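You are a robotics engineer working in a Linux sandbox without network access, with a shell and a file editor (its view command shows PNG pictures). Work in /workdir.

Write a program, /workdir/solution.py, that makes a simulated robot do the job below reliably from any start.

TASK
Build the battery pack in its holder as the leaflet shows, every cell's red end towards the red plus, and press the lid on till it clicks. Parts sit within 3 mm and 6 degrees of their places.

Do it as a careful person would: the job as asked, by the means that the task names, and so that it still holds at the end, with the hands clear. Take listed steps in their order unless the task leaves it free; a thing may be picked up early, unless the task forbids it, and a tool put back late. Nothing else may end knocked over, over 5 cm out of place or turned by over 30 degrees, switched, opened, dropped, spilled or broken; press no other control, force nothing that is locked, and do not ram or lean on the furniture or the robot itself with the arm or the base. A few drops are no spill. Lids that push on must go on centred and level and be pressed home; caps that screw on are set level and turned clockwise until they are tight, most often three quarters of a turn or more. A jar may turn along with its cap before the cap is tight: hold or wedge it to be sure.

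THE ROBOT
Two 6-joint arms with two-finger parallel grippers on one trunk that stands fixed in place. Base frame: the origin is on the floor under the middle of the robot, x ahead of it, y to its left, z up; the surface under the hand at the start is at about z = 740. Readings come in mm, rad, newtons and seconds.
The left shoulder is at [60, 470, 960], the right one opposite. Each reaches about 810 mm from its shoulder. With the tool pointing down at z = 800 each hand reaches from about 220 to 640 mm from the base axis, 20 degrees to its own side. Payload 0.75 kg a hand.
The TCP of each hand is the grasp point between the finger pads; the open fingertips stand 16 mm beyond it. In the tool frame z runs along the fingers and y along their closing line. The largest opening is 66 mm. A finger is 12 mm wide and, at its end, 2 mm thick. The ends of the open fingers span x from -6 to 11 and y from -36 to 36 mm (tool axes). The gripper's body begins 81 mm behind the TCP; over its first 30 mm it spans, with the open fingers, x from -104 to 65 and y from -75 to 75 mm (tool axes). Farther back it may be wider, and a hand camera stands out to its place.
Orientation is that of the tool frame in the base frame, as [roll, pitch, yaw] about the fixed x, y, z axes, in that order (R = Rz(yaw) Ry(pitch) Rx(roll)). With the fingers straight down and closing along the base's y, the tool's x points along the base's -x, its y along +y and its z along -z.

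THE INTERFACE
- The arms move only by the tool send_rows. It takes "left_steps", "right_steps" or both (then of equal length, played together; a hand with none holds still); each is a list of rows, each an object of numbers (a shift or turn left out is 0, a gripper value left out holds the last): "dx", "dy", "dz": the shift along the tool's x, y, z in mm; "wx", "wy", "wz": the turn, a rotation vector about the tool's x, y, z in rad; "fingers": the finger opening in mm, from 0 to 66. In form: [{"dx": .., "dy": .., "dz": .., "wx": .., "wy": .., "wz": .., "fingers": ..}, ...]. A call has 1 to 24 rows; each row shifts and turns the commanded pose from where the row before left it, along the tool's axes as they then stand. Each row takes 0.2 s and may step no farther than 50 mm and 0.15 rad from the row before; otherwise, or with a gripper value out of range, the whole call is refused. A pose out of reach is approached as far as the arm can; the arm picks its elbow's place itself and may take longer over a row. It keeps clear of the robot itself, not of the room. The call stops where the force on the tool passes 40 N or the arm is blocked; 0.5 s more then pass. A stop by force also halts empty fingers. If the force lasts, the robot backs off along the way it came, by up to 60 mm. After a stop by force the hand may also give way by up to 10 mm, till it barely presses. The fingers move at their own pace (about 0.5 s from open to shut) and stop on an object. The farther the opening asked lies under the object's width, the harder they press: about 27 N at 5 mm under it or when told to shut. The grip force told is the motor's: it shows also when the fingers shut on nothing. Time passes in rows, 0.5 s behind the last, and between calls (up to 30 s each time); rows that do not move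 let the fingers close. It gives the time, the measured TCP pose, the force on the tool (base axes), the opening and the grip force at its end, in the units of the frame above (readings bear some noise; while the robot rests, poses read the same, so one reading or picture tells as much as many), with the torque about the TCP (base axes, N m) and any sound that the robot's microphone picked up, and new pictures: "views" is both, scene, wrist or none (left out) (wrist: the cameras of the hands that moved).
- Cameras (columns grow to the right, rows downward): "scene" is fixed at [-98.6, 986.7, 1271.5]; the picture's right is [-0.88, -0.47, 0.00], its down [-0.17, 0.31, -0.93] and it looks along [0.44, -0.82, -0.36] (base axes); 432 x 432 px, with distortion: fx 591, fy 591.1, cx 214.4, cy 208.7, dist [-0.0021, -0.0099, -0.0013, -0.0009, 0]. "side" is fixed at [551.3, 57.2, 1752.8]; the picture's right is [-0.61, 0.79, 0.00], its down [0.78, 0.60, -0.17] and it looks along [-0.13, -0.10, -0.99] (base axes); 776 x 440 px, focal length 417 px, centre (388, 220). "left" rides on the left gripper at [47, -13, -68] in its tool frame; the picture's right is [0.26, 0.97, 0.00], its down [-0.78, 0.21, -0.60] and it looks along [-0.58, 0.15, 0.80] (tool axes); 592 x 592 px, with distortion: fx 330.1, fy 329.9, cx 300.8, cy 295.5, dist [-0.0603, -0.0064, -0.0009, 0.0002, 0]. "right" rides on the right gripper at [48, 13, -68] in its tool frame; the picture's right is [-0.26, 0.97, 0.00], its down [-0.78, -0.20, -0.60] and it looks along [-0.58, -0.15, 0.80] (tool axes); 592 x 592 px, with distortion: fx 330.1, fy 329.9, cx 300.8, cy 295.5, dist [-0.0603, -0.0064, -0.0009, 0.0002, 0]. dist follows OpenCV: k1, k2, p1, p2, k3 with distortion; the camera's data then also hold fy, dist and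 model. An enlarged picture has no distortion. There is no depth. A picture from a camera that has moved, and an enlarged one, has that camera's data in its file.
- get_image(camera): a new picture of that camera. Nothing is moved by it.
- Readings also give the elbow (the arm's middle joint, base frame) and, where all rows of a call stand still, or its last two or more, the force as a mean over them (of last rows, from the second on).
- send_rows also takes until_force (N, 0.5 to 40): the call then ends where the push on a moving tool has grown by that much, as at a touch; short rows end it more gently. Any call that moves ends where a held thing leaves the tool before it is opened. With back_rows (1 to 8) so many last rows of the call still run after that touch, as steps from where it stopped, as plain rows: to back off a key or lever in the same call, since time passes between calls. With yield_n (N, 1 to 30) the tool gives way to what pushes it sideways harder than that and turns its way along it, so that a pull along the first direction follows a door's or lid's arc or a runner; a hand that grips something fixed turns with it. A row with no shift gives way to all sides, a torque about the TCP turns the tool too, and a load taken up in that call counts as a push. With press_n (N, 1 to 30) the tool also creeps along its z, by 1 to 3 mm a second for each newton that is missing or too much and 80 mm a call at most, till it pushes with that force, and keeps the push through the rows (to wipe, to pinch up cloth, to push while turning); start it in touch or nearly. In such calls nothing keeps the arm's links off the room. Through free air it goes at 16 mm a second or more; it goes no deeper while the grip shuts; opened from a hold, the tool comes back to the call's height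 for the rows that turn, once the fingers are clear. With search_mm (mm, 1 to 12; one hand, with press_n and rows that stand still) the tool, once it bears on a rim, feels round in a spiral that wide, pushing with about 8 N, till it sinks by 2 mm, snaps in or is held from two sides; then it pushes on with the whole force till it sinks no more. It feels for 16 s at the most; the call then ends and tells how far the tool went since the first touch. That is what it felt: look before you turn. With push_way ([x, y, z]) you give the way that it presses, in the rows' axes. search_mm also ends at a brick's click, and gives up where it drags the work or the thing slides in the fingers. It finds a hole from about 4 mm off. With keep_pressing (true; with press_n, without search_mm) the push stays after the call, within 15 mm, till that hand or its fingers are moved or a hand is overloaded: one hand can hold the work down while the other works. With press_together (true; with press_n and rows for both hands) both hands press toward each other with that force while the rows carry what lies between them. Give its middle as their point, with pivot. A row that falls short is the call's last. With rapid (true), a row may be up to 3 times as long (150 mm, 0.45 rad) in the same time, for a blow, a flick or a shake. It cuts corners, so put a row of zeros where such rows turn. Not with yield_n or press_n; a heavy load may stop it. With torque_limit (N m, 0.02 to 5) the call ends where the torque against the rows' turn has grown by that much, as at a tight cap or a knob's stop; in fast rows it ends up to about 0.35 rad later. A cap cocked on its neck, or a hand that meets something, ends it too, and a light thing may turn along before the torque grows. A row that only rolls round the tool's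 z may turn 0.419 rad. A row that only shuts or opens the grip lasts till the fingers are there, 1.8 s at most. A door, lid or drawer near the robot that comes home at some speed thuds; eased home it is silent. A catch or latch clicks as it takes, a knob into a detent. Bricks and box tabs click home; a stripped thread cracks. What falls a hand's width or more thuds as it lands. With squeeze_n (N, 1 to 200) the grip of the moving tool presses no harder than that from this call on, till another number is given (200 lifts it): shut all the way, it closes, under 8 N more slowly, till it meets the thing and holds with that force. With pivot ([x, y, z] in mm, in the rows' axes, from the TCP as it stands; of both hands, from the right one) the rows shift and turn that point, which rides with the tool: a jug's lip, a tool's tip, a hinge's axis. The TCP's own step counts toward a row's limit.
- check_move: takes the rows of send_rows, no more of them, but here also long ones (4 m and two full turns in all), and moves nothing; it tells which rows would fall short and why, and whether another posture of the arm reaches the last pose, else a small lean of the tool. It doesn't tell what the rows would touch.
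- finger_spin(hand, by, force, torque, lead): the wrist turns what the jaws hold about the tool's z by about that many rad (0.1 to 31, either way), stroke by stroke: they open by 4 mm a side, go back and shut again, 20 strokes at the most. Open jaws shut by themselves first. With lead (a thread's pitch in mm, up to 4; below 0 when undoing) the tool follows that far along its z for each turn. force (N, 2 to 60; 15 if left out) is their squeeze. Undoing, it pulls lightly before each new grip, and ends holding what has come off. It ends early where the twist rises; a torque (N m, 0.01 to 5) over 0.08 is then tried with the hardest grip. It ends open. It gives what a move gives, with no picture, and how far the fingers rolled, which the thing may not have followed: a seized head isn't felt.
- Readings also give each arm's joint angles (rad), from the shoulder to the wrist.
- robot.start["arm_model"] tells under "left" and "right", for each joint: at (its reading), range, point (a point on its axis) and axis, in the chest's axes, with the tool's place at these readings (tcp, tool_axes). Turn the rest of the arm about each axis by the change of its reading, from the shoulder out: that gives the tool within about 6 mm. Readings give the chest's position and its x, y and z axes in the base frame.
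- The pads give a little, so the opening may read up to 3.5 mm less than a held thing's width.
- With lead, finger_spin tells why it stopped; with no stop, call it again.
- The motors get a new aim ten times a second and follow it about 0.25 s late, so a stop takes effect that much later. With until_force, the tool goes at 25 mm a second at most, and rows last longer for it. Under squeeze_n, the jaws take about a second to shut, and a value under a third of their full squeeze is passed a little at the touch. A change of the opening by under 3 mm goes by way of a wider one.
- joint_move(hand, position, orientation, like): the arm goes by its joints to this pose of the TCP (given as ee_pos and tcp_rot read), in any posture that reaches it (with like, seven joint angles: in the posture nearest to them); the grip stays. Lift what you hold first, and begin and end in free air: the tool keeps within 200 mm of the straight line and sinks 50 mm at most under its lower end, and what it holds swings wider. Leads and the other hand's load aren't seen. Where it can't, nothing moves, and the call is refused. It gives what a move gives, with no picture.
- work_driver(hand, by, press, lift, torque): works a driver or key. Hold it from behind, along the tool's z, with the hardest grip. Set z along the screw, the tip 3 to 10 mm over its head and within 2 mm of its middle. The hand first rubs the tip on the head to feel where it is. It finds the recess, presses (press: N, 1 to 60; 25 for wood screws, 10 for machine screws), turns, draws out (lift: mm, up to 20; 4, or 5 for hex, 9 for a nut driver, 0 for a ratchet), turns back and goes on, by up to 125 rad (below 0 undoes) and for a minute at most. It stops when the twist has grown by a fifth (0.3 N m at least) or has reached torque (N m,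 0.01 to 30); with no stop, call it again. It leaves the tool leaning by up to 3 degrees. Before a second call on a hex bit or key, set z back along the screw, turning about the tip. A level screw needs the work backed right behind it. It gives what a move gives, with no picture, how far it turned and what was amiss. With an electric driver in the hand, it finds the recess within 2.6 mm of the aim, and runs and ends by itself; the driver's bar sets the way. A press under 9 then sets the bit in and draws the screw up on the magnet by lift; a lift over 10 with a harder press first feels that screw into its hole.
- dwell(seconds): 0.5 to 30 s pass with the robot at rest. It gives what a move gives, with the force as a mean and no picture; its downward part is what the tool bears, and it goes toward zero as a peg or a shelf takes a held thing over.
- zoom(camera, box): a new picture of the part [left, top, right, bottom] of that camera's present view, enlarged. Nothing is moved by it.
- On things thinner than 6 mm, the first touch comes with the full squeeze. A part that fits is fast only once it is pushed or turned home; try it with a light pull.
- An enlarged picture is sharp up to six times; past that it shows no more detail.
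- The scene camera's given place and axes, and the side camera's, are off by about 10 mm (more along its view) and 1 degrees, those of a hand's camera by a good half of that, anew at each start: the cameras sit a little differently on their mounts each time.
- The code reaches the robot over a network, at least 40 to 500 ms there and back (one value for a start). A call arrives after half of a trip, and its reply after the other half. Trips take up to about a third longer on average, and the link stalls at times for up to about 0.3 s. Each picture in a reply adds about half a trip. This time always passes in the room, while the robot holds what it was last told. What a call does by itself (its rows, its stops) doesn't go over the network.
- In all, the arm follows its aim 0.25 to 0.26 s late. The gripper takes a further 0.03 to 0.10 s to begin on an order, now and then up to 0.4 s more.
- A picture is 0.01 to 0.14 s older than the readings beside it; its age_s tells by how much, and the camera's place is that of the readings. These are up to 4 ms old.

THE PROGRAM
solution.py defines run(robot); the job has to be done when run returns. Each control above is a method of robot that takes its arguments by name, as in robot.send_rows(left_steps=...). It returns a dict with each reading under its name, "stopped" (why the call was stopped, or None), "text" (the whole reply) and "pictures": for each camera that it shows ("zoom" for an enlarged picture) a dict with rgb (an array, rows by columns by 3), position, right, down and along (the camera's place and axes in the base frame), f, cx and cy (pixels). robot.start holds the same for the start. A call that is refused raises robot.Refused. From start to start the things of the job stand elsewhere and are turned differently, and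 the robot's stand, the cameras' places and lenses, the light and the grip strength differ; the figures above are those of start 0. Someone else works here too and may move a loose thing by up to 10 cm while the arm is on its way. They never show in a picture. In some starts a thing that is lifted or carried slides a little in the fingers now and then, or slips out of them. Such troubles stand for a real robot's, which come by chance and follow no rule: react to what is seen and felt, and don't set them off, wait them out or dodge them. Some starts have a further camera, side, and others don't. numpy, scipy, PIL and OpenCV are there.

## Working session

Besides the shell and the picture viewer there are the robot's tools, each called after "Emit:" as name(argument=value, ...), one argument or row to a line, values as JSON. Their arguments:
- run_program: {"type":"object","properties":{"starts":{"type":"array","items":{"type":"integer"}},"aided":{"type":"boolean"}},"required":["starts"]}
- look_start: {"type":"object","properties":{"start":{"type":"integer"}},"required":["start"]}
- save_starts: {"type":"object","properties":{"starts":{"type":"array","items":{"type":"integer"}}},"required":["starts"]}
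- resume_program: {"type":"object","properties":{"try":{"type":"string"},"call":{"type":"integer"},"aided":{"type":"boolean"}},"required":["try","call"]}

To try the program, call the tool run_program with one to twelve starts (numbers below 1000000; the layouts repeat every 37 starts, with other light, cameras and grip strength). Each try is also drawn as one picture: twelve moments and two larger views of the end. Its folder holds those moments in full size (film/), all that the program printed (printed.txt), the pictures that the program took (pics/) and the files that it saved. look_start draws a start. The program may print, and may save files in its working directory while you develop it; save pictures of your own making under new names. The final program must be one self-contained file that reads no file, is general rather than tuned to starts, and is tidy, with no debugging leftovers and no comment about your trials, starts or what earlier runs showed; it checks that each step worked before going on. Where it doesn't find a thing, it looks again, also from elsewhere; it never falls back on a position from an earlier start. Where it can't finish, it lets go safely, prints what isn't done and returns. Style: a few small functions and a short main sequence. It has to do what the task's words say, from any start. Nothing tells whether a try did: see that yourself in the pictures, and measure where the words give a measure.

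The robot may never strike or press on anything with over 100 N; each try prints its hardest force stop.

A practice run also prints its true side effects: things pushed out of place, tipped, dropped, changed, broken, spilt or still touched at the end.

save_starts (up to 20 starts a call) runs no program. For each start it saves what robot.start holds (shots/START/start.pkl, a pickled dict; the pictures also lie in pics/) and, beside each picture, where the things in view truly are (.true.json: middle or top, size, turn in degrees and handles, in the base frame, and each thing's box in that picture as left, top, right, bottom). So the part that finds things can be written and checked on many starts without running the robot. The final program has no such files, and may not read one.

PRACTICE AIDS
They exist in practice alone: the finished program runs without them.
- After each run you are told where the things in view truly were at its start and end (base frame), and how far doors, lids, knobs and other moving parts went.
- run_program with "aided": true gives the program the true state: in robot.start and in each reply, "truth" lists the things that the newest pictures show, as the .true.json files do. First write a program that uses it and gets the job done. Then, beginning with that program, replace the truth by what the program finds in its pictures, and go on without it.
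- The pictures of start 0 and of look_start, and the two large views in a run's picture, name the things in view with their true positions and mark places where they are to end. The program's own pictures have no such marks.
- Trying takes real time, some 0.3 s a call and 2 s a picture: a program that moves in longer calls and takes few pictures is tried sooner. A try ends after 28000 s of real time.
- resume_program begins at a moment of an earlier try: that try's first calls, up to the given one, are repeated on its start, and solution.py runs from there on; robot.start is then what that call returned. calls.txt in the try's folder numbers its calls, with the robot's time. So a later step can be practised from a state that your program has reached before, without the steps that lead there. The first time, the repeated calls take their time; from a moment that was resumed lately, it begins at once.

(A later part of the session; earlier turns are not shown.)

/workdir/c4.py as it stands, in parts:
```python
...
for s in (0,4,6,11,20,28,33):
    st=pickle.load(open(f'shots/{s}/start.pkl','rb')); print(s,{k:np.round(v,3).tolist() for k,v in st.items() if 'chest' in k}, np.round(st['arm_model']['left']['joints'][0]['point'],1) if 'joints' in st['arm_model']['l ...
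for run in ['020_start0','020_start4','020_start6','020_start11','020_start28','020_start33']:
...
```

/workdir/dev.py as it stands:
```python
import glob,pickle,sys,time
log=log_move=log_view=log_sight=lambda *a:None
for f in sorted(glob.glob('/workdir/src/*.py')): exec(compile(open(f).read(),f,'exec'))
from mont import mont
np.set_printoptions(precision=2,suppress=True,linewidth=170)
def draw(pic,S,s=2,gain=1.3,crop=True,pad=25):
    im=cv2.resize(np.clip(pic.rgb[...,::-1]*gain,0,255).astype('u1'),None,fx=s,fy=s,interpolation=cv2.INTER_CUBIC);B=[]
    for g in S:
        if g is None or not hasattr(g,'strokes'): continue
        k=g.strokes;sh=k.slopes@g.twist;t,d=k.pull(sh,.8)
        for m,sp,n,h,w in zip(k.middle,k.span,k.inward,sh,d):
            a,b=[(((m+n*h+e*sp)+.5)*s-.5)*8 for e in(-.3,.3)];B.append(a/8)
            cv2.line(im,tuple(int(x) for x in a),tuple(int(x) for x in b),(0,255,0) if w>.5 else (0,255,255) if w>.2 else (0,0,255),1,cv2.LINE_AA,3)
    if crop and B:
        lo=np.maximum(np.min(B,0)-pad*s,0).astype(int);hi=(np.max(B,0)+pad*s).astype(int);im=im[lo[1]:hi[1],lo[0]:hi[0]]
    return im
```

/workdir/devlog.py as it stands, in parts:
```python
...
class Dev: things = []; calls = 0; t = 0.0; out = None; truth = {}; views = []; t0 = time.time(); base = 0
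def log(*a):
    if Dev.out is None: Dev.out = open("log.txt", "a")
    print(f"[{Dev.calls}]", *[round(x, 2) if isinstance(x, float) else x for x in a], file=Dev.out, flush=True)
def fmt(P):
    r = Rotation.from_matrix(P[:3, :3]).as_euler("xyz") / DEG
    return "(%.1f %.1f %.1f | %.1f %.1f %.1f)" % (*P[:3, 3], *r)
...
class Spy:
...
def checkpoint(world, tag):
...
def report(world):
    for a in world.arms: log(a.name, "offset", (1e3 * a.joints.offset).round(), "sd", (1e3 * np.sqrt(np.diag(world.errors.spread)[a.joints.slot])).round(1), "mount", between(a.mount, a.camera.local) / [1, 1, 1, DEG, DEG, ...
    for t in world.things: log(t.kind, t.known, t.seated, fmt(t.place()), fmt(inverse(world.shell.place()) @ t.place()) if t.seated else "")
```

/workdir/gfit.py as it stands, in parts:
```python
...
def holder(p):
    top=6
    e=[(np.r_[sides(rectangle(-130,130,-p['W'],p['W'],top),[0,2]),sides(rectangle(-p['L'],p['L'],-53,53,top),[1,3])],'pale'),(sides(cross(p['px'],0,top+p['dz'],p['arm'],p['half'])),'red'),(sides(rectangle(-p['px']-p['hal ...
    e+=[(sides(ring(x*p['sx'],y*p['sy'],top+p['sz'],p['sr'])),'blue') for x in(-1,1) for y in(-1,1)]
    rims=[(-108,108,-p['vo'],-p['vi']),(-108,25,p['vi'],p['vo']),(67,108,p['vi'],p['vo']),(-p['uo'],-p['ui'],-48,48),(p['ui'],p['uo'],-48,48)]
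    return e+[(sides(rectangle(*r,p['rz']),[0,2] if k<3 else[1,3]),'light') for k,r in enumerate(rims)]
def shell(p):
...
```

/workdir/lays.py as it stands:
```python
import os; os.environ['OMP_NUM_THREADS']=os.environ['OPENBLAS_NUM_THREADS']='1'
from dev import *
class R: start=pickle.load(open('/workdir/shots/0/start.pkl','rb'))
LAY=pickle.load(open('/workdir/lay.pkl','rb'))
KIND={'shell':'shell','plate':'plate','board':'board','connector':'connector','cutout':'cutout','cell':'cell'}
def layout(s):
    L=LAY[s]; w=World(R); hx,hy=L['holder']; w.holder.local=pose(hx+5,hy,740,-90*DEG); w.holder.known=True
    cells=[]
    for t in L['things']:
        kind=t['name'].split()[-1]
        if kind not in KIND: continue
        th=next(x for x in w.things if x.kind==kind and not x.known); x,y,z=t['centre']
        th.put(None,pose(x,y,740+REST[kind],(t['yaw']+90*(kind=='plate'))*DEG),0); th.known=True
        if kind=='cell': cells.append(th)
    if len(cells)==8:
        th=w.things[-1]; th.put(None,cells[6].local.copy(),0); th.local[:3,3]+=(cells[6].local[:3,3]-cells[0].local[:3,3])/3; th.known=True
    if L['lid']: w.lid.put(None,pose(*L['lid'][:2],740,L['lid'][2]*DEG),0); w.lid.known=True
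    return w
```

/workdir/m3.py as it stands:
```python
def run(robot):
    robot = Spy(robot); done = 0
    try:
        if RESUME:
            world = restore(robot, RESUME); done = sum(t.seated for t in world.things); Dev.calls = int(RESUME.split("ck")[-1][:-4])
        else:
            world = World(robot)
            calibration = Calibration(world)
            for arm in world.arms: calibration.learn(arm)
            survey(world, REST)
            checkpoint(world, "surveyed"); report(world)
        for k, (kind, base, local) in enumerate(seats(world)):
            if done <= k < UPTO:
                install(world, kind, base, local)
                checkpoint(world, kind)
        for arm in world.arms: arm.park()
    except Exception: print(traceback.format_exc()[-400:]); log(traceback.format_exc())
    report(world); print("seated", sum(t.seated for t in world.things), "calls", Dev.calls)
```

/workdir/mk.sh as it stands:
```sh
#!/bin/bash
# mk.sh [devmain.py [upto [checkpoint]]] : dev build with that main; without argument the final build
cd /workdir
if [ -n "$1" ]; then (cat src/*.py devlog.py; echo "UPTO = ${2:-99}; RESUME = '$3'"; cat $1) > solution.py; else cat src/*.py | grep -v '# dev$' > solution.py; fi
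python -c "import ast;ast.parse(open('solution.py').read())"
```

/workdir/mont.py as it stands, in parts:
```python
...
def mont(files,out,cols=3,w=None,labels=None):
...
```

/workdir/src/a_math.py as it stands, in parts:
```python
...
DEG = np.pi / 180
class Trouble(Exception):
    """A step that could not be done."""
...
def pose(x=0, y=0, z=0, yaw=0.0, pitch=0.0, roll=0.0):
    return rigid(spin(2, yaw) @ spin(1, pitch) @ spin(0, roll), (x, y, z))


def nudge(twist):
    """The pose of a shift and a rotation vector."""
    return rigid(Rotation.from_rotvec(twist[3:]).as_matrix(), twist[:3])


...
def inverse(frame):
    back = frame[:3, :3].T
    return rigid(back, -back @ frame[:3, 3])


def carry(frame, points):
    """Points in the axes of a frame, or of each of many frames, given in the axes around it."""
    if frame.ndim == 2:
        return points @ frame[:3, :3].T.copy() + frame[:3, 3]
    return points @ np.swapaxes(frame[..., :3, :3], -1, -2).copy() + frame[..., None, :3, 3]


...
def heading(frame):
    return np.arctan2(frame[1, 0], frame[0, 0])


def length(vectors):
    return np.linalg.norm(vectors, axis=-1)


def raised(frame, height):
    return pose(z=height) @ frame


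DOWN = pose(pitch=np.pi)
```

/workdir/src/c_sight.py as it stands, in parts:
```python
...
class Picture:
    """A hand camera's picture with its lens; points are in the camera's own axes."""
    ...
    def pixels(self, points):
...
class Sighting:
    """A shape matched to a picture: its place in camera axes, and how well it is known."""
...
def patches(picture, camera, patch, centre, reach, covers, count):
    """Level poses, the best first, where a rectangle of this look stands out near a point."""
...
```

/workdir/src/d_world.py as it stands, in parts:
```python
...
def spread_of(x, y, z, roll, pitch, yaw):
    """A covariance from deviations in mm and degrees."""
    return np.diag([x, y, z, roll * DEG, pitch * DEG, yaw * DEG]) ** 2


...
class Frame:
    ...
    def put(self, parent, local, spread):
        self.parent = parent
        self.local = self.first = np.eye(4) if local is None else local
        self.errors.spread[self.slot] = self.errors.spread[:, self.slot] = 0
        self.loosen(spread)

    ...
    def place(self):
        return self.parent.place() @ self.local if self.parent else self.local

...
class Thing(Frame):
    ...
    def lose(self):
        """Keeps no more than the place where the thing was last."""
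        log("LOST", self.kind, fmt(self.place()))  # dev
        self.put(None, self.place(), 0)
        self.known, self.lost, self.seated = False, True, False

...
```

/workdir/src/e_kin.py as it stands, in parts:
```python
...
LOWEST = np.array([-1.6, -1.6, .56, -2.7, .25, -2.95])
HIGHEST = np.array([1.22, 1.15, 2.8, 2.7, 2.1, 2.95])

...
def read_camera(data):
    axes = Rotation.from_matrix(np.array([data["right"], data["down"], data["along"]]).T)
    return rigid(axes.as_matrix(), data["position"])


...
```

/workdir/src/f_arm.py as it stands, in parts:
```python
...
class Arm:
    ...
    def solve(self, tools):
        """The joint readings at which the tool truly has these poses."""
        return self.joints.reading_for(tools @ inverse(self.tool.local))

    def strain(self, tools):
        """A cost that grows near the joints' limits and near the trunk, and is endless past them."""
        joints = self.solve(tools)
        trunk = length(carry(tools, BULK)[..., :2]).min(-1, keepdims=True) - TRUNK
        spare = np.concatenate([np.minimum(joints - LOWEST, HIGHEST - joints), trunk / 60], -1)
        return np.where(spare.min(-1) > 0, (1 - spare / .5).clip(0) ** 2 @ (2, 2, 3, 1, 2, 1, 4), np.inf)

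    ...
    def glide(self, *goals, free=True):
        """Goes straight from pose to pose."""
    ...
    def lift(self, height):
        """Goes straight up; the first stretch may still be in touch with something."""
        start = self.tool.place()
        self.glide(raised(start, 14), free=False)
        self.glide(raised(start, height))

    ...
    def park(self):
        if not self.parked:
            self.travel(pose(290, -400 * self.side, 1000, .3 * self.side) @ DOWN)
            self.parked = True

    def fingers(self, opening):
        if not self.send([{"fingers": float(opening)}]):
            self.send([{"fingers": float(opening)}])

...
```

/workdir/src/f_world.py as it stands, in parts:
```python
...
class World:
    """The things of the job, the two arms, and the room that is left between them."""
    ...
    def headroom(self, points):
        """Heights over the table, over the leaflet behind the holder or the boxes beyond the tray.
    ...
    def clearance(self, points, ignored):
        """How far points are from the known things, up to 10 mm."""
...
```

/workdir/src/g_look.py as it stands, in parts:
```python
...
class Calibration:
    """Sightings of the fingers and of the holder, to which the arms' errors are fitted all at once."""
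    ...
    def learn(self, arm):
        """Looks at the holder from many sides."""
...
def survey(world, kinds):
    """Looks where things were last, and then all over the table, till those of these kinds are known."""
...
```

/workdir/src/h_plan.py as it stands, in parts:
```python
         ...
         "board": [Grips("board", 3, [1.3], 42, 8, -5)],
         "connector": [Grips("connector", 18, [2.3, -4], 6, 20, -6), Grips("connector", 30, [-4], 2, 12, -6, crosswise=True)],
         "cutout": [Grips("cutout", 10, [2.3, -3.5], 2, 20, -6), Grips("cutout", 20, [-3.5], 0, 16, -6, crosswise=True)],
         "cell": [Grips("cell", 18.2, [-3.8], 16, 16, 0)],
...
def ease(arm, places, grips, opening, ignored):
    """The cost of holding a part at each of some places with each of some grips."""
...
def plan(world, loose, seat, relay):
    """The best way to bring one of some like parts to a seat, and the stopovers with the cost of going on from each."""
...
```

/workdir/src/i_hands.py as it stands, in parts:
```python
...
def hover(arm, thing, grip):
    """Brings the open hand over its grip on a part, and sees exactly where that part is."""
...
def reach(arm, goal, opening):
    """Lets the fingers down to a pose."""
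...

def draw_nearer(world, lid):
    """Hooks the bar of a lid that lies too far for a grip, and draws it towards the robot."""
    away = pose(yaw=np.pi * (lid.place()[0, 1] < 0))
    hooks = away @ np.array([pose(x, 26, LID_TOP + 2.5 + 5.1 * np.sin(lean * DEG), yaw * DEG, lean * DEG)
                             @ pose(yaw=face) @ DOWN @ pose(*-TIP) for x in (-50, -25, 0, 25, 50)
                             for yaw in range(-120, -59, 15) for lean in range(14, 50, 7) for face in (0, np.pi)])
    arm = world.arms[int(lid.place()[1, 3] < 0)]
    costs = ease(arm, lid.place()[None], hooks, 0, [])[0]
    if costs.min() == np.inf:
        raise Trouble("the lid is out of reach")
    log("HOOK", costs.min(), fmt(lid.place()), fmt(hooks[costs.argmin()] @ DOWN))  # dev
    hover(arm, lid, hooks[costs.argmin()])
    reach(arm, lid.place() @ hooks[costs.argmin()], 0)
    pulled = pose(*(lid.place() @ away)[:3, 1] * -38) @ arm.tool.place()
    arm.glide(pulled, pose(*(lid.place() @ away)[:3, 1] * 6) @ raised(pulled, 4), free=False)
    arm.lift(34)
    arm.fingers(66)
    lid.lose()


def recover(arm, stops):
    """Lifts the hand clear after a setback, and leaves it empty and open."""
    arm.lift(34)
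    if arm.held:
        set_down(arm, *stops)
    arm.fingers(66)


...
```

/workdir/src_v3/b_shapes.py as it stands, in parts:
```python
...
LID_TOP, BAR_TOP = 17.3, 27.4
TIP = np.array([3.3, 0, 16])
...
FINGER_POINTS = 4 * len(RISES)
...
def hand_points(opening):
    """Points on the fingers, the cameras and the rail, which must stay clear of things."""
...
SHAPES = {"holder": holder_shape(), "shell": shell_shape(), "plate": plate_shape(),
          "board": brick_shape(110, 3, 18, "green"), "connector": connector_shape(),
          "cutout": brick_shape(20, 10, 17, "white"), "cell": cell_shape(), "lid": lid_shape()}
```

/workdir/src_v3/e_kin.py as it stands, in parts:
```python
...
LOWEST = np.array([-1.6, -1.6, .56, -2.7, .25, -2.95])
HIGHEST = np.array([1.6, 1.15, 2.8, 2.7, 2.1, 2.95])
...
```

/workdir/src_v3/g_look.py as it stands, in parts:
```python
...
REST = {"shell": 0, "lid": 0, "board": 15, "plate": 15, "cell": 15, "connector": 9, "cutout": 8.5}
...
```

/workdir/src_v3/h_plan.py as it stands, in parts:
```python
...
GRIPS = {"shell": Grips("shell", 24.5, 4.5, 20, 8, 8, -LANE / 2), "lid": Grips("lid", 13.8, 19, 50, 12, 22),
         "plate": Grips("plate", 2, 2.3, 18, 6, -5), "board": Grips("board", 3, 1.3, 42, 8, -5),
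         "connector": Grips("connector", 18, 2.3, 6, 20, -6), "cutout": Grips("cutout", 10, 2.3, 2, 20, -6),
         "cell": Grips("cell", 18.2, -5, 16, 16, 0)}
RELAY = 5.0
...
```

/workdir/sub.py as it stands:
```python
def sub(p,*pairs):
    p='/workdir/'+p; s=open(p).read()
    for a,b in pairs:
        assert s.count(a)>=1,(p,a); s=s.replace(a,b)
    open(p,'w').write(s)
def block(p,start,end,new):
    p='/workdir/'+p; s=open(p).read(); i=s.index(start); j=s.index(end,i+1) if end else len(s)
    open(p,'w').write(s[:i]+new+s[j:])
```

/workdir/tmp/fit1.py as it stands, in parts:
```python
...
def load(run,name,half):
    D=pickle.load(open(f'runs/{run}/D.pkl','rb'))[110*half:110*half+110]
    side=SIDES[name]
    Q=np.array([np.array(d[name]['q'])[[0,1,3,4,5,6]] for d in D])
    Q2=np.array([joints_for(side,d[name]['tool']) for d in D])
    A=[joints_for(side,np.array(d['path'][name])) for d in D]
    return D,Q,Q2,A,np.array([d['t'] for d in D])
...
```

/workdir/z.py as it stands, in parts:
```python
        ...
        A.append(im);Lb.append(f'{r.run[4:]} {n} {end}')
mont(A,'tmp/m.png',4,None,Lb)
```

```bash
cd /workdir && cat > t14.py <<'EOF'
from lays import *
for s,kind in ((5,'connector'),(2,'cutout')):
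    w=layout(s); w.bare=[t.place()[:3,3] for t in w.things if t.kind in('connector','cutout','cell')]
    w.shell.put(w.holder,pose(z=8),0); th=[t for t in w.things if t.kind==kind][0]; a=w.arms[0]
    print(s,th.place()[:3,3],heading(th.place())/DEG)
    for g in GRIPS[kind]:
        c=ease(a,th.place()@g.rolls,g.poses,g.width+8,[th]).T+g.risks+g.costs[:,None]; i,j=np.unravel_index(c.argmin(),c.shape)
        T=th.place()@g.rolls[j]@g.poses[i]; p=carry(T,hand_points(g.width+8)); cl,hr=w.clearance(p,[th]),w.headroom(p)
        print('  ',g.width,c.min().round(1),'risk',g.risks[i,j].round(1),'strain',a.strain(T),a.strain(raised(T,35)),a.solve(T),'fingers',cl[:FINGER_POINTS].min().round(1),hr[:FINGER_POINTS].min().round(1),'body',cl[FINGER_POINTS:].min().round(1),hr[FINGER_POINTS:].min().round(1))
A=[]
for s in (2,5,25):
    for c in ('side','scene'):
        f=f'shots/{s}/pics/000_{c}.png'
        if os.path.exists(f): A.append(cv2.imread(f)); break
mont(A,'tmp/m.png',3,None,['2','5','25'])
EOF
python t14.py
```

```text
5 [634.  71. 749.] 80.0
   18 inf risk 0.0 strain inf inf [ 0.8   1.31  0.48 -0.69  1.86  2.17] fingers 2.2 11.2 body -0.7 5.7
   30 7.8 risk 0.8 strain 2.8542098414284904 2.2176097773512424 [ 0.67  1.14  0.8  -0.34  0.64 -2.4 ] fingers 3.4 4.4 body 10.0 35.6
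2 [648.   54.  748.5] 107.0
   10 30.1 risk 17.8 strain 3.0568588699140955 2.2508017072865316 [0.54 1.14 0.87 0.64 0.45 1.78] fingers 0.4 8.4 body 10.0 17.0
   20 inf risk 0.0 strain inf inf [ 0.46  1.32  0.48  0.6   1.97 -2.33] fingers 10.0 -25.2 body 10.0 -149.3
```

```bash
cd /workdir && python - <<'EOF'
import pickle
s=pickle.load(open('shots/0/start.pkl','rb'))
m=s['arm_model']['left']
J=m['joints'] if 'joints' in m else m
for j in (J if isinstance(J,list) else J.values()): print(j['range'] if isinstance(j,dict) and 'range' in j else '', end=' ')
EOF
grep -h " offset " runs/020*/log.txt | cut -c1-60 | sort -u -k2,2 -k5,6 | head -20
```

```text
       [747] left offset [-20.  -5.   4.  31.  15. -25.] sd [0.8 1.
[84] left offset [  0. -20.  28. -18.   2. -42.] sd [1.9 3.6
[321] left offset [  5.  -6.   4.   1. -39.  28.] sd [1.  1.
[69] left offset [  6.  -9.   8.   2. -38.  30.] sd [1.5 2.2
[187] left offset [ -1. -23.  33. -17.   2. -43.] sd [1.8 2.
[98] left offset [-21. -10.  11.  32.  14. -26.] sd [1.5 2.2
[271] left offset [-37. -15.  10.  73.  29.   4.] sd [1.  2.
[80] left offset [-37. -15.  11.  73.  29.   3.] sd [1.2 2.7
[72] left offset [ 10.  -4.   6. -52. -24.  15.] sd [1.3 2.3
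[1404] left offset [ 12.  -5.   8. -51. -25.  18.] sd [0.8 1
[503] left offset [ 22.   5.  -1. -27. -42.  20.] sd [0.8 1.
[97] left offset [ 24.   2.   2. -27. -43.  19.] sd [1.4 2.6
[76] left offset [ 24.   5.  -6. -56.  -7.  10.] sd [1.3 2.6
[1645] left offset [ 24.   8.  -9. -57.  -7.  16.] sd [0.5 1
[997] left offset [ 37.   6.  -6. -54. -30.   2.] sd [0.5 1.
[80] left offset [ 40.   1.   1. -53. -30.   4.] sd [1.3 2.4
[503] right offset [-26.   1.  -0.  18.  24.  20.] sd [0.8 1
[321] right offset [-11.   1.  -4.   1.  15. -25.] sd [0.6 2
[69] right offset [-10.  -0.  -2.   2.  15. -25.] sd [1.2 2.
[97] right offset [-24.  -2.   4.  18.  23.  25.] sd [1.8 2.
```

View /workdir/tmp/m.png

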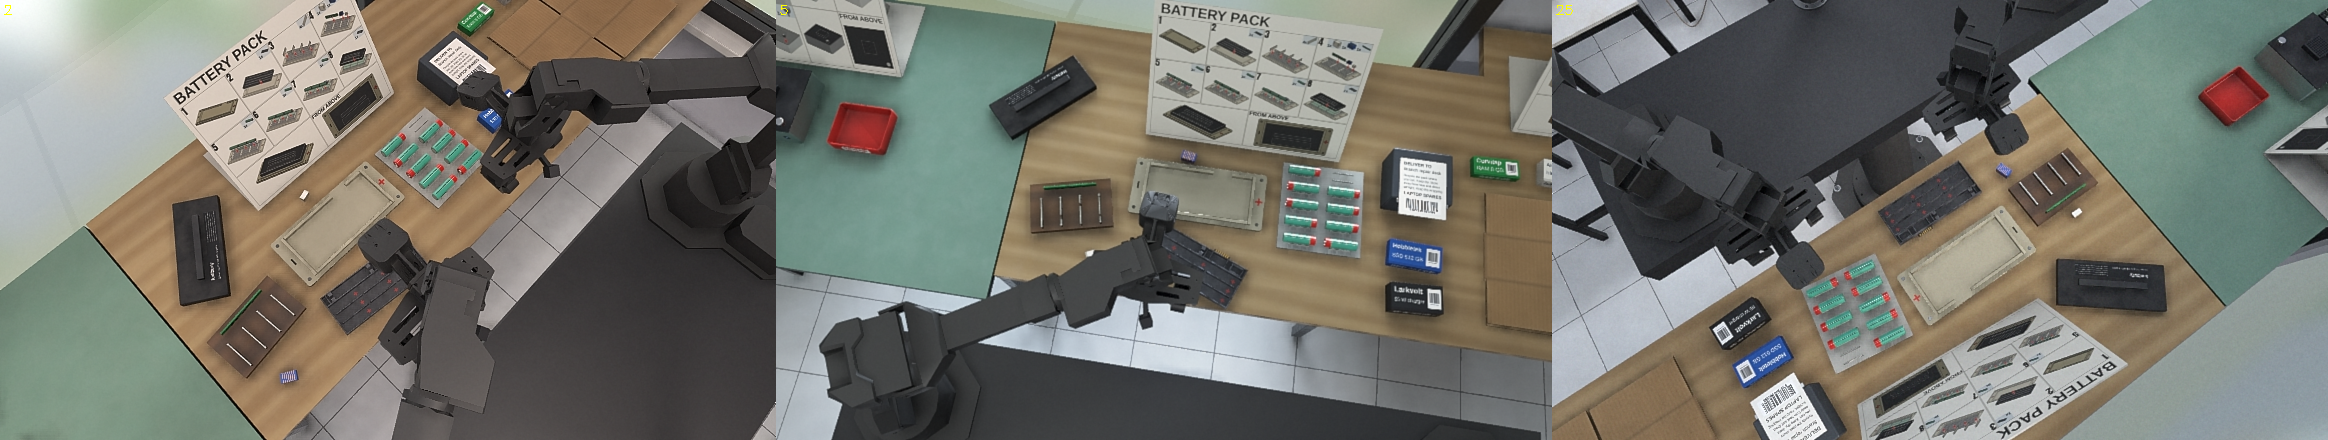

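```bash
cd /workdir && python - <<'EOF'
import pickle
s=pickle.load(open('shots/0/start.pkl','rb'))
print(str(s['arm_model']['left'])[:1500])
EOF
```

```text
{'at': [0.93934, 0.46216, 0.0, 1.01107, -0.00035, 1.6825, 0.93864], 'range': [[-3.05433, 3.05433], [-1.81514, 1.22173], [0.0, 0.0], [0.03491, 3.10669], [-3.05433, 3.05433], [-1.8326, 2.19911], [-3.05433, 3.05433]], 'point': [[60.0, 470.0, -48.0], [60.0, 470.0, 0.0], [60.0, 470.0, 0.0], [170.4, 319.0, 242.0], [287.9, 158.3, 261.5], [346.6, 78.0, 271.2], [345.8, 79.2, 166.5]], 'axis': [[0.0, 0.0, -1.0], [0.8072, 0.5903, 0.0], [0.0, 0.0, 0.0], [0.8072, 0.5903, 0.0], [-0.5874, 0.8034, -0.0975], [0.8072, 0.5903, 0.0004], [0.008, -0.0116, 0.9999]], 'slides': [False, False, False, False, False, False, False], 'tcp': [345.1, 80.3, 71.5], 'tool_axes': [[-1.0, -0.0001, 0.0072], [0.0, 0.9999, 0.0116], [-0.0072, 0.0116, -0.9999]]}
```

```bash
cd /workdir && sed -i 's/HIGHEST = np.array(\[1.22, 1.15,/HIGHEST = np.array([1.22, 1.18,/' src/e_kin.py && python t14.py && cat > t15.py <<'EOF'
# true lid poses from the overhead/scene pictures are rough; sweep about them
from lays import *
import dev
def hookcost(w):
    class Stop(Exception): pass
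    out=[]
    def lg(*a):
        if a[0]=='HOOK': out.append(a[1]); raise Stop
    dev.log=lg; dev.fmt=lambda P:''
    try: draw_nearer(w,w.lid)
    except Stop: return out[0]
    except Trouble: return np.inf
for s in (1,7,11,18,19,20,21,22,25,27,29,32,33,34,35):
    w=layout(s); P=w.lid.place(); line=f'{s} ({P[0,3]:.0f},{P[1,3]:.0f},{heading(P)/DEG:.0f})'
    for dx,dy in ((0,0),(25,0),(0,-25),(40,25)):
        w.lid.local=pose(dx,dy)@P; line+=' %.0f'%hookcost(w)
    print(line)
EOF
python t15.py
```

```text
5 [634.  71. 749.] 80.0
   18 inf risk 0.0 strain inf inf [ 0.8   1.31  0.48 -0.69  1.86  2.17] fingers 2.2 11.2 body -0.7 5.7
   30 7.6 risk 0.8 strain 2.625753811446268 2.0212481269458458 [ 0.67  1.14  0.8  -0.34  0.64 -2.4 ] fingers 3.4 4.4 body 10.0 35.6
2 [648.   54.  748.5] 107.0
   10 22.7 risk 17.8 strain 3.3486177150270717 2.6005110938072815 [0.57 1.17 0.75 0.3  0.56 2.12] fingers 2.9 8.4 body 10.0 34.1
   20 inf risk 0.0 strain inf inf [ 0.46  1.32  0.48  0.6   1.97 -2.33] fingers 10.0 -25.2 body 10.0 -149.3
1 (849,324,-89) inf inf inf inf
7 (694,324,-90) 1 2 1 2
11 (655,146,67) 2 4 3 4
18 (713,424,79) 1 2 2 3
19 (691,230,87) 2 3 2 4
20 (742,208,-68) 3 inf 5 inf
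21 (726,202,-90) 4 inf 11 inf
22 (689,232,60) 2 3 2 3
25 (713,153,51) inf inf inf inf
27 (657,200,65) 2 2 2 3
29 (713,288,70) 2 4 3 4
32 (705,165,77) 4 inf 25 inf
33 (723,186,-89) 4 inf 5 inf
34 (744,383,-90) 3 5 3 inf
35 (695,216,48) 2 3 3 3
```

```bash
cd /workdir && sed -i 's/18, \[2.3, -4\]/18, [2.3, -1, -4]/; s/10, \[2.3, -3.5\]/10, [2.3, -.7, -3.5]/' src/h_plan.py && cat > lay2.py <<'EOF'
from lays import *
import json
from scipy.optimize import least_squares
for s in range(37):
    st=pickle.load(open(f'shots/{s}/start.pkl','rb')); best=None
    for cam in ('side','scene'):
        if cam not in st['pictures']: continue
        d=st['pictures'][cam]; pic=Picture(d); C=read_camera(d); T=[t for t in json.load(open(f'shots/{s}/pics/000_{cam}.true.json'))['things'] if 'centre' in t]
        X=np.array([t['centre'] for t in T]); B=np.array([t['box'] for t in T],float); U=(B[:,:2]+B[:,2:])/2
        if len(X)<6: continue
        x=least_squares(lambda x:np.r_[(pic.pixels(carry(inverse(C@nudge(x*(10,10,15,.017,.017,.017))),X))-U).ravel(),x],np.zeros(6),loss='soft_l1').x; C=C@nudge(x*(10,10,15,.017,.017,.017))
        hx,hy=LAY[s]['holder']
        for hit in patches(pic,C,SHAPES['lid'].patch,np.array([hx+150,hy+260,740.]),220,[],3):
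            g=Sighting(pic,SHAPES['lid'],inverse(C)@hit,spread_of(10,8,1,.3,.3,4),[]); P=C@g.place
            if g.amount>8 and (best is None or g.support>best[0]): best=(g.support,cam,P)
    if best:
        P=best[2]; dd=P[:2,3]-(60,470); print(s,'%.2f'%best[0],best[1],P[:2,3].round(),round(heading(P)/DEG),'r%.0f rel%.0f'%(length(dd),(heading(P)-np.arctan2(dd[1],dd[0]))/DEG%180),'old',LAY[s]['lid'] and np.round(LAY[s]['lid']))
        if best[0]>.45: LAY[s]['lid']=(P[0,3],P[1,3],heading(P)/DEG)
pickle.dump(LAY,open('tmp/lay2.pkl','wb'))
EOF
python lay2.py
```

```text
0 0.93 side [675. 227.] 146 r662 rel168 old [677. 233. -34.]
1 0.92 side [767. 307.] 11 r725 rel24 old [849. 324. -89.]
2 0.96 side [713. 286.] 148 r679 rel164 old [716. 283. -33.]
3 0.92 side [675. 229.] 103 r661 rel124 old [669. 227. -76.]
4 0.94 side [650. 446.] 74 r590 rel76 old [647. 440.  73.]
5 0.88 side [729. 412.] 134 r672 rel139 old [729. 412. -42.]
6 0.94 side [759. 336.] 59 r712 rel70 old [790. 375.   0.]Traceback (most recent call last):
  File "/workdir/lay2.py", line 9, in <module>
    X=np.array([t['centre'] for t in T]); B=np.array([t['box'] for t in T],float); U=(B[:,:2]+B[:,2:])/2
                                                      ~^^^^^^^
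KeyError: 'box'
```

```bash
cd /workdir && sed -i "s/if 'centre' in t\]/if 'centre' in t and 'box' in t]/" lay2.py && python lay2.py | cut -d' ' -f1,2,4-8 | paste - - - | column -t -s$'\t'
```

```text
bash: column: command not found
```

```bash
cd /workdir && python lay2.py | cut -d' ' -f1,2,4-8 | paste - - -
```

```text
0 0.93 [675. 227.] 146 r662 rel168	1 0.92 [767. 307.] 11 r725 rel24	2 0.96 [713. 286.] 148 r679 rel164
3 0.92 [675. 229.] 103 r661 rel124	4 0.94 [650. 446.] 74 r590 rel76	5 0.88 [729. 412.] 134 r672 rel139
6 0.94 [759. 336.] 59 r712 rel70	7 0.93 [654. 374.] 93 r601 rel102	8 0.95 [735. 363.] 13 r683 rel22
9 0.93 [687. 233.] 33 r670 rel54	10 0.43 [626. 192.] 17 r630 rel43	11 0.86 [683. 193.] 66 r682 rel90
12 0.91 [633. 317.] 62 r593 rel77	13 0.90 [694. 255.] 142 r669 rel161	14 0.96 [751. 328.] 154 r706 rel166
15 0.94 [627. 202.] 169 r627 rel14	16 0.93 [690. 215.] 1 r680 rel23	17 0.94 [632. 353.] 156 r584 rel168
18 0.91 [712. 422.] 79 r654 rel83	19 0.96 [689. 229.] 87 r673 rel108	20 0.94 [746. 211.] 110 r733 rel131
21 0.94 [614. 258.] 88 r593 rel109	22 0.96 [685. 236.] 62 r668 rel82	23 0.84 [654. 253.] 26 r632 rel46
24 0.93 [660. 121.] 160 r694 rel11	25 0.94 [711. 157.] 51 r723 rel77	26 0.93 [654. 166.] -6 r667 rel21
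27 0.96 [655. 195.] 65 r656 rel89	28 0.93 [689. 206.] 20 r682 rel43	29 0.90 [714. 278.] 69 r682 rel85
30 0.89 [608. 388.] 69 r554 rel78	31 0.94 [670. 256.] 89 r646 rel109	32 0.93 [704. 159.] 77 r715 rel103
33 0.94 [724. 184.] 91 r723 rel114	34 0.89 [746. 385.] 91 r691 rel98	35 0.94 [699. 212.] 48 r689 rel70
36 0.87 [558. 367.] 74 r509 rel85		
```

```bash
cd /workdir && cp lay.pkl old/lay_rough.pkl && cp tmp/lay2.pkl lay.pkl && cat > t16.py <<'EOF'
from lays import *
for s in (25,32,6,20):
    w=layout(s); lid=w.lid; arm=w.arms[0]
    away = pose(yaw=np.pi * (lid.place()[0, 1] < 0))
    K=[(x,yaw,lean,face) for x in (-60,-50, -25, 0, 25, 50,60) for yaw in range(-120, -59, 15) for lean in range(14, 57, 7) for face in (0, np.pi)]
    hooks = away @ np.array([pose(x, 26, LID_TOP + 2.5 + 5.1 * np.sin(lean * DEG), yaw * DEG, lean * DEG)@ pose(yaw=face) @ DOWN @ pose(*-TIP) for x,yaw,lean,face in K])
    T=lid.place()@hooks; st=arm.strain(T); c=ease(arm,lid.place()[None],hooks,0,[])[0]
    print(s,'ease',c.min(),K[c.argmin()])
    J=arm.solve(T); sp=np.minimum(J-LOWEST,HIGHEST-J).min(1)
    for i in np.argsort(-sp)[:4]:
        p=carry(T[i],hand_points(0)); cl,hr=w.clearance(p,[]),w.headroom(p)
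        print('  ',np.round(K[i]),J[i],'fingers',cl[:FINGER_POINTS].min().round(1),hr[:FINGER_POINTS].min().round(1),'body',cl[FINGER_POINTS:].min().round(1),hr[FINGER_POINTS:].min().round(1))
EOF
python t16.py
```

```text
25 ease inf (-60, -120, 14, 0)
   [ 60 -75  49   0] [ 0.57  1.17  0.81 -0.38  0.33 -2.68] fingers -0.1 -44.3 body 10.0 14.8
   [ 60 -90  49   0] [0.5  1.17 0.81 0.41 0.34 2.64] fingers -0.1 -36.7 body 10.0 14.8
   [ 50 -75  49   0] [ 0.55  1.18  0.8  -0.34  0.33 -2.73] fingers -0.1 5.2 body 10.0 10.2
   [ 50 -90  49   0] [0.48 1.18 0.79 0.43 0.36 2.61] fingers -0.1 19.9 body 10.0 14.8
32 ease 4.229465652680464 (-60, -105, 49, 3.141592653589793)
   [-60 -90  49   0] [ 0.4   1.13  0.89 -0.44  0.3  -2.61] fingers -0.1 19.9 body 10.0 14.8
   [ -60 -105   49    0] [0.32 1.13 0.89 0.45 0.3  2.6 ] fingers -0.1 19.9 body 10.0 14.8
   [ -50 -105   49    0] [0.34 1.14 0.88 0.4  0.3  2.66] fingers -0.1 19.9 body 10.0 14.8
   [-50 -90  49   0] [ 0.42  1.14  0.87 -0.47  0.31 -2.57] fingers -0.1 19.9 body 10.0 14.8
6 ease 3.256466322614251 (60, -90, 49, 3.141592653589793)
   [ 60 -60  49   0] [ 0.36  1.1   0.95 -0.78  0.36 -2.17] fingers -0.1 19.9 body 10.0 14.8
   [ 60 -90  49   0] [0.2  1.11 0.95 0.78 0.37 2.16] fingers -0.1 19.9 body 10.0 14.8
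   [ 60. -60.  49.   3.] [ 0.35  1.11  0.91 -0.73  0.38  0.92] fingers 1.4 19.7 body 8.3 24.3
   [ 60. -90.  49.   3.] [ 0.21  1.11  0.91  0.74  0.38 -0.92] fingers 1.9 19.7 body 10.0 24.3
20 ease 3.017973848864245 (-60, -105, 49, 3.141592653589793)
   [ -60 -120   42    0] [ 0.3   1.11  0.87 -0.21  0.44 -2.86] fingers 0.6 19.9 body 10.0 33.2
   [ -60. -105.   56.    3.] [ 0.39  1.11  0.99 -1.29  0.41  1.55] fingers -0.2 19.7 body 9.4 13.1
   [ -60 -105   56    0] [ 0.39  1.11  1.01 -1.34  0.41 -1.54] fingers -2.4 19.9 body 10.0 -3.4
   [ -60. -120.   42.    3.] [ 0.3   1.12  0.82 -0.19  0.47  0.27] fingers 1.9 19.7 body 10.0 35.4
```

```bash
cd /workdir && cat > e2.py <<'EOF'
from sub import *
block('src/i_hands.py','def draw_nearer','def recover','''def draw_nearer(world, lid):
    """Draws a lid that lies too far for a grip towards the robot: by its bar, or else by pressing on its top."""
    away, arm = pose(yaw=np.pi * (lid.place()[0, 1] < 0)), world.arms[int(lid.place()[1, 3] < 0)]
    for across, sink in ((26, 0), (-22, 8)):
        hooks = away @ np.array([pose(x, across, LID_TOP + 2.5 + 5.1 * np.sin(lean * DEG), yaw * DEG, lean * DEG)
                                 @ pose(yaw=face) @ DOWN @ pose(*-TIP) for x in range(-50, 51, 25)
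                                 for yaw in range(-120, -59, 15) for lean in range(14, 50, 7) for face in (0, np.pi)])
        costs = ease(arm, lid.place()[None], hooks, 0, [])[0] + (hooks[:, 0, 3] / 40) ** 2
        if costs.min() < 20:
            break
    else:
        raise Trouble("the lid is out of reach")
    log("HOOK", across, costs.min(), fmt(lid.place()), fmt(hooks[costs.argmin()] @ DOWN))  # dev
    hover(arm, lid, hooks[costs.argmin()])
    reach(arm, lid.place() @ hooks[costs.argmin()], 0)
    back, start = -(lid.place() @ away)[:3, 1], raised(lid.place() @ hooks[costs.argmin()], -sink)
    arm.glide(start, pose(*45 * back) @ start, free=False)
    arm.glide(pose(*40 * back) @ raised(start, sink + 5), free=False)
    arm.lift(34)
    arm.fingers(66)
    lid.put(None, pose(*35 * back) @ lid.place(), 0)
    lid.lose()


''')
EOF
python e2.py && cat > m6.py <<'EOF'
def run(robot):
    robot = Spy(robot)
    try:
        world = World(robot); calibration = Calibration(world)
        for arm in world.arms: calibration.learn(arm)
        survey(world, REST)
        checkpoint(world, "surveyed"); report(world)
        world.shell.first = world.shell.local; keep = world.shell.local
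        for k in range(4):
            survey(world, ["lid"])
            if not world.lid.known: print("lid not found"); break
            way, stops = plan(world, [world.lid], world.holder.place() @ pose(z=15), RELAY)
            print("lid", fmt(world.lid.place()), round(way.cost, 1), way.direct)
            if way.cost <= 25: break
            draw_nearer(world, world.lid)
        for arm in world.arms: arm.park()
    except Exception: print(traceback.format_exc()[-400:]); log(traceback.format_exc())
    print("calls", Dev.calls)
EOF
./mk.sh m6.py; python t15.py 2>&1 | head -0
```

```text
(no output)
```

Emit:
run_program(
  starts=[25,32,6,11],
)

```text
start 25: the program ran to its end; ended at 325 s after 146 calls; force stops 0; side effects: none; picture: runs/021_start25/film.png
truly, at the start (base frame, mm): grey pack shell middle [350.0, -46.0, 746.0], turned -91.0 degrees; nickel contact plate middle [457.0, 259.0, 755.0], turned -89.0 degrees; nickel contact plate middle [458.0, 219.0, 755.0], turned -89.0 degrees; nickel contact plate middle [458.0, 179.0, 755.0], turned -89.0 degrees; nickel contact plate middle [458.0, 139.0, 755.0], turned -89.0 degrees; green guard board middle [513.0, 199.0, 755.0], turned -89.0 degrees; blue pack connector middle [381.0, 131.0, 749.0], turned -163.0 degrees; white thermal cutout middle [552.0, 199.0, 748.0], turned 89.0 degrees; lithium cell middle [389.0, -254.0, 755.0], turned -98.0 degrees; lithium cell middle [376.0, -337.0, 755.0], turned 82.0 degrees; lithium cell middle [426.0, -259.0, 755.0], turned -98.0 degrees; lithium cell middle [414.0, -343.0, 755.0], turned -98.0 degrees; lithium cell middle [464.0, -265.0, 755.0], turned 82.0 degrees; lithium cell middle [452.0, -348.0, 755.0], turned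 -98.0 degrees; lithium cell middle [501.0, -270.0, 755.0], turned 82.0 degrees; lithium cell middle [489.0, -354.0, 755.0], turned -98.0 degrees
truly, at the end (base frame, mm): grey pack shell middle [350.0, -46.0, 746.0], turned -91.0 degrees; nickel contact plate middle [457.0, 259.0, 755.0], turned -90.0 degrees; nickel contact plate middle [457.0, 219.0, 755.0], turned -90.0 degrees; nickel contact plate middle [457.0, 179.0, 755.0], turned -90.0 degrees; nickel contact plate middle [457.0, 139.0, 755.0], turned -90.0 degrees; green guard board middle [512.0, 199.0, 755.0], turned -90.0 degrees; blue pack connector middle [381.0, 131.0, 749.0], turned -163.0 degrees; white thermal cutout middle [543.0, 210.0, 749.0], turned 67.0 degrees; lithium cell middle [389.0, -254.0, 755.0], turned -98.0 degrees; lithium cell middle [376.0, -337.0, 755.0], turned 82.0 degrees; lithium cell middle [426.0, -259.0, 755.0], turned -98.0 degrees; lithium cell middle [414.0, -343.0, 755.0], turned -98.0 degrees; lithium cell middle [464.0, -265.0, 755.0], turned 82.0 degrees; lithium cell middle [452.0, -348.0, 755.0], turned -98.0 degrees; lithium cell middle [501.0, -270.0, 755.0], turned 82.0 degrees; lithium cell middle [489.0, -354.0, 755.0], turned -98.0 degrees
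lid (710.4 159.9 740.3 | -0.3 -0.2 -128.2) inf True
lid (707.5 163.1 740.6 | -0.2 -0.3 -128.2) inf True
lid (679.6 184.8 740.4 | -0.5 -0.3 -132.5) inf True
lid (658.2 206.1 740.5 | -0.2 -0.4 -131.9) 104.6 False
calls 146

start 32: the program ran to its end; ended at 29 s after 20 calls; force stops 0; side effects: none; picture: runs/021_start32/film.png
truly, at the start (base frame, mm): grey pack shell middle [364.0, -95.0, 746.0], turned -90.0 degrees; nickel contact plate middle [486.0, 230.0, 755.0], turned -93.0 degrees; nickel contact plate middle [484.0, 190.0, 755.0], turned -93.0 degrees; nickel contact plate middle [481.0, 150.0, 755.0], turned -93.0 degrees; nickel contact plate middle [479.0, 110.0, 755.0], turned -93.0 degrees; green guard board middle [538.0, 167.0, 755.0], turned -93.0 degrees; blue pack connector middle [381.0, 94.0, 749.0], turned 169.0 degrees; white thermal cutout middle [341.0, 58.0, 748.0], turned -93.0 degrees; lithium cell middle [345.0, -292.0, 755.0], turned -100.0 degrees; lithium cell middle [331.0, -375.0, 755.0], turned 80.0 degrees; lithium cell middle [383.0, -299.0, 755.0], turned -100.0 degrees; lithium cell middle [369.0, -382.0, 755.0], turned -100.0 degrees; lithium cell middle [420.0, -305.0, 755.0], turned 80.0 degrees; lithium cell middle [406.0, -388.0, 755.0], turned -99.0 degrees; lithium cell middle [458.0, -311.0, 755.0], turned 80.0 degrees; lithium cell middle [444.0, -394.0, 755.0], turned -99.0 degrees
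truly, at the end (base frame, mm): grey pack shell middle [364.0, -95.0, 746.0], turned -90.0 degrees; nickel contact plate middle [486.0, 230.0, 755.0], turned -93.0 degrees; nickel contact plate middle [484.0, 190.0, 755.0], turned -93.0 degrees; nickel contact plate middle [481.0, 150.0, 755.0], turned -93.0 degrees; nickel contact plate middle [479.0, 110.0, 755.0], turned -93.0 degrees; green guard board middle [538.0, 167.0, 755.0], turned -93.0 degrees; blue pack connector middle [381.0, 94.0, 749.0], turned 169.0 degrees; white thermal cutout middle [341.0, 58.0, 748.0], turned -93.0 degrees; lithium cell middle [345.0, -292.0, 755.0], turned -100.0 degrees; lithium cell middle [331.0, -375.0, 755.0], turned 80.0 degrees; lithium cell middle [383.0, -299.0, 755.0], turned -100.0 degrees; lithium cell middle [369.0, -382.0, 755.0], turned -100.0 degrees; lithium cell middle [420.0, -305.0, 755.0], turned 80.0 degrees; lithium cell middle [406.0, -388.0, 755.0], turned -99.0 degrees; lithium cell middle [458.0, -311.0, 755.0], turned 80.0 degrees; lithium cell middle [444.0, -394.0, 755.0], turned -99.0 degrees
Traceback (most recent call last):
  File "solution.py", line 1602, in run
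    for arm in world.arms: calibration.learn(arm)
                           ~~~~~~~~~~~~~~~~~^^^^^
  File "solution.py", line 1128, in learn
    self.meet(arm)
    ~~~~~~~~~^^^^^
  File "solution.py", line 1124, in meet
    raise Trouble("the holder was not found")
<run_path>.Trouble: the holder was not found

calls 20

start 6: the program ran to its end; ended at 463 s after 205 calls; force stops 0; side effects: none; picture: runs/021_start6/film.png
truly, at the start (base frame, mm): grey pack shell middle [357.0, 49.0, 746.0], turned -99.0 degrees; nickel contact plate middle [425.0, 365.0, 755.0], turned -81.0 degrees; nickel contact plate middle [431.0, 325.0, 755.0], turned -81.0 degrees; nickel contact plate middle [438.0, 286.0, 755.0], turned -81.0 degrees; nickel contact plate middle [444.0, 246.0, 755.0], turned -81.0 degrees; green guard board middle [489.0, 314.0, 755.0], turned -81.0 degrees; blue pack connector middle [617.0, 203.0, 749.0], turned 62.0 degrees; white thermal cutout middle [539.0, 230.0, 748.0], turned -115.0 degrees; lithium cell middle [446.0, -181.0, 755.0], turned -82.0 degrees; lithium cell middle [458.0, -264.0, 755.0], turned 98.0 degrees; lithium cell middle [484.0, -176.0, 755.0], turned -82.0 degrees; lithium cell middle [496.0, -259.0, 755.0], turned -82.0 degrees; lithium cell middle [521.0, -170.0, 755.0], turned 98.0 degrees; lithium cell middle [534.0, -253.0, 755.0], turned -82.0 degrees; lithium cell middle [559.0, -165.0, 755.0], turned 98.0 degrees; lithium cell middle [571.0, -248.0, 755.0], turned -82.0 degrees
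truly, at the end (base frame, mm): grey pack shell middle [357.0, 49.0, 746.0], turned -99.0 degrees; nickel contact plate middle [425.0, 365.0, 755.0], turned -81.0 degrees; nickel contact plate middle [431.0, 325.0, 755.0], turned -81.0 degrees; nickel contact plate middle [438.0, 286.0, 755.0], turned -81.0 degrees; nickel contact plate middle [444.0, 246.0, 755.0], turned -81.0 degrees; green guard board middle [489.0, 314.0, 755.0], turned -81.0 degrees; blue pack connector middle [617.0, 203.0, 749.0], turned 62.0 degrees; white thermal cutout middle [539.0, 230.0, 748.0], turned -115.0 degrees; lithium cell middle [446.0, -181.0, 755.0], turned -82.0 degrees; lithium cell middle [458.0, -264.0, 755.0], turned 98.0 degrees; lithium cell middle [484.0, -176.0, 755.0], turned -82.0 degrees; lithium cell middle [496.0, -259.0, 755.0], turned -82.0 degrees; lithium cell middle [521.0, -170.0, 755.0], turned 98.0 degrees; lithium cell middle [534.0, -253.0, 755.0], turned -82.0 degrees; lithium cell middle [559.0, -165.0, 755.0], turned 98.0 degrees; lithium cell middle [571.0, -248.0, 755.0], turned -82.0 degrees
lid (754.8 341.7 739.9 | -0.5 -0.1 -120.9) inf True
lid (726.4 358.4 740.0 | -1.0 -0.5 -126.3) 108.2 False
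lid (700.9 377.8 740.4 | 1.0 0.4 50.8) 5.0 True
calls 205

start 11: the program ran to its end; ended at 288 s after 125 calls; force stops 0; side effects: none; picture: runs/021_start11/film.png
truly, at the start (base frame, mm): grey pack shell middle [302.0, -128.0, 746.0], turned -88.0 degrees; nickel contact plate middle [373.0, 249.0, 755.0], turned -97.0 degrees; nickel contact plate middle [368.0, 209.0, 755.0], turned -97.0 degrees; nickel contact plate middle [363.0, 170.0, 755.0], turned -97.0 degrees; nickel contact plate middle [359.0, 130.0, 755.0], turned -97.0 degrees; green guard board middle [420.0, 183.0, 755.0], turned -97.0 degrees; blue pack connector middle [491.0, 166.0, 749.0], turned 169.0 degrees; white thermal cutout middle [259.0, 129.0, 748.0], turned 84.0 degrees; lithium cell middle [427.0, -283.0, 755.0], turned -85.0 degrees; lithium cell middle [435.0, -367.0, 755.0], turned 95.0 degrees; lithium cell middle [465.0, -280.0, 755.0], turned -85.0 degrees; lithium cell middle [473.0, -363.0, 755.0], turned -85.0 degrees; lithium cell middle [503.0, -276.0, 755.0], turned 95.0 degrees; lithium cell middle [511.0, -360.0, 755.0], turned -85.0 degrees; lithium cell middle [541.0, -273.0, 755.0], turned 95.0 degrees; lithium cell middle [548.0, -357.0, 755.0], turned -85.0 degrees
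truly, at the end (base frame, mm): grey pack shell middle [302.0, -128.0, 746.0], turned -88.0 degrees; nickel contact plate middle [373.0, 249.0, 755.0], turned -97.0 degrees; nickel contact plate middle [368.0, 209.0, 755.0], turned -97.0 degrees; nickel contact plate middle [363.0, 170.0, 755.0], turned -97.0 degrees; nickel contact plate middle [359.0, 130.0, 755.0], turned -97.0 degrees; green guard board middle [420.0, 183.0, 755.0], turned -97.0 degrees; blue pack connector middle [491.0, 166.0, 749.0], turned 169.0 degrees; white thermal cutout middle [259.0, 129.0, 748.0], turned 84.0 degrees; lithium cell middle [427.0, -283.0, 755.0], turned -85.0 degrees; lithium cell middle [435.0, -367.0, 755.0], turned 95.0 degrees; lithium cell middle [465.0, -280.0, 755.0], turned -85.0 degrees; lithium cell middle [473.0, -363.0, 755.0], turned -85.0 degrees; lithium cell middle [503.0, -276.0, 755.0], turned 95.0 degrees; lithium cell middle [511.0, -360.0, 755.0], turned -85.0 degrees; lithium cell middle [541.0, -273.0, 755.0], turned 95.0 degrees; lithium cell middle [548.0, -357.0, 755.0], turned -85.0 degrees
lid (689.5 184.9 739.8 | -0.1 -0.0 65.4) inf True
lid (646.6 206.4 740.1 | 0.6 0.4 65.4) inf True
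lid (614.3 222.4 740.0 | 0.8 0.4 65.7) 9.4 True
calls 125
```

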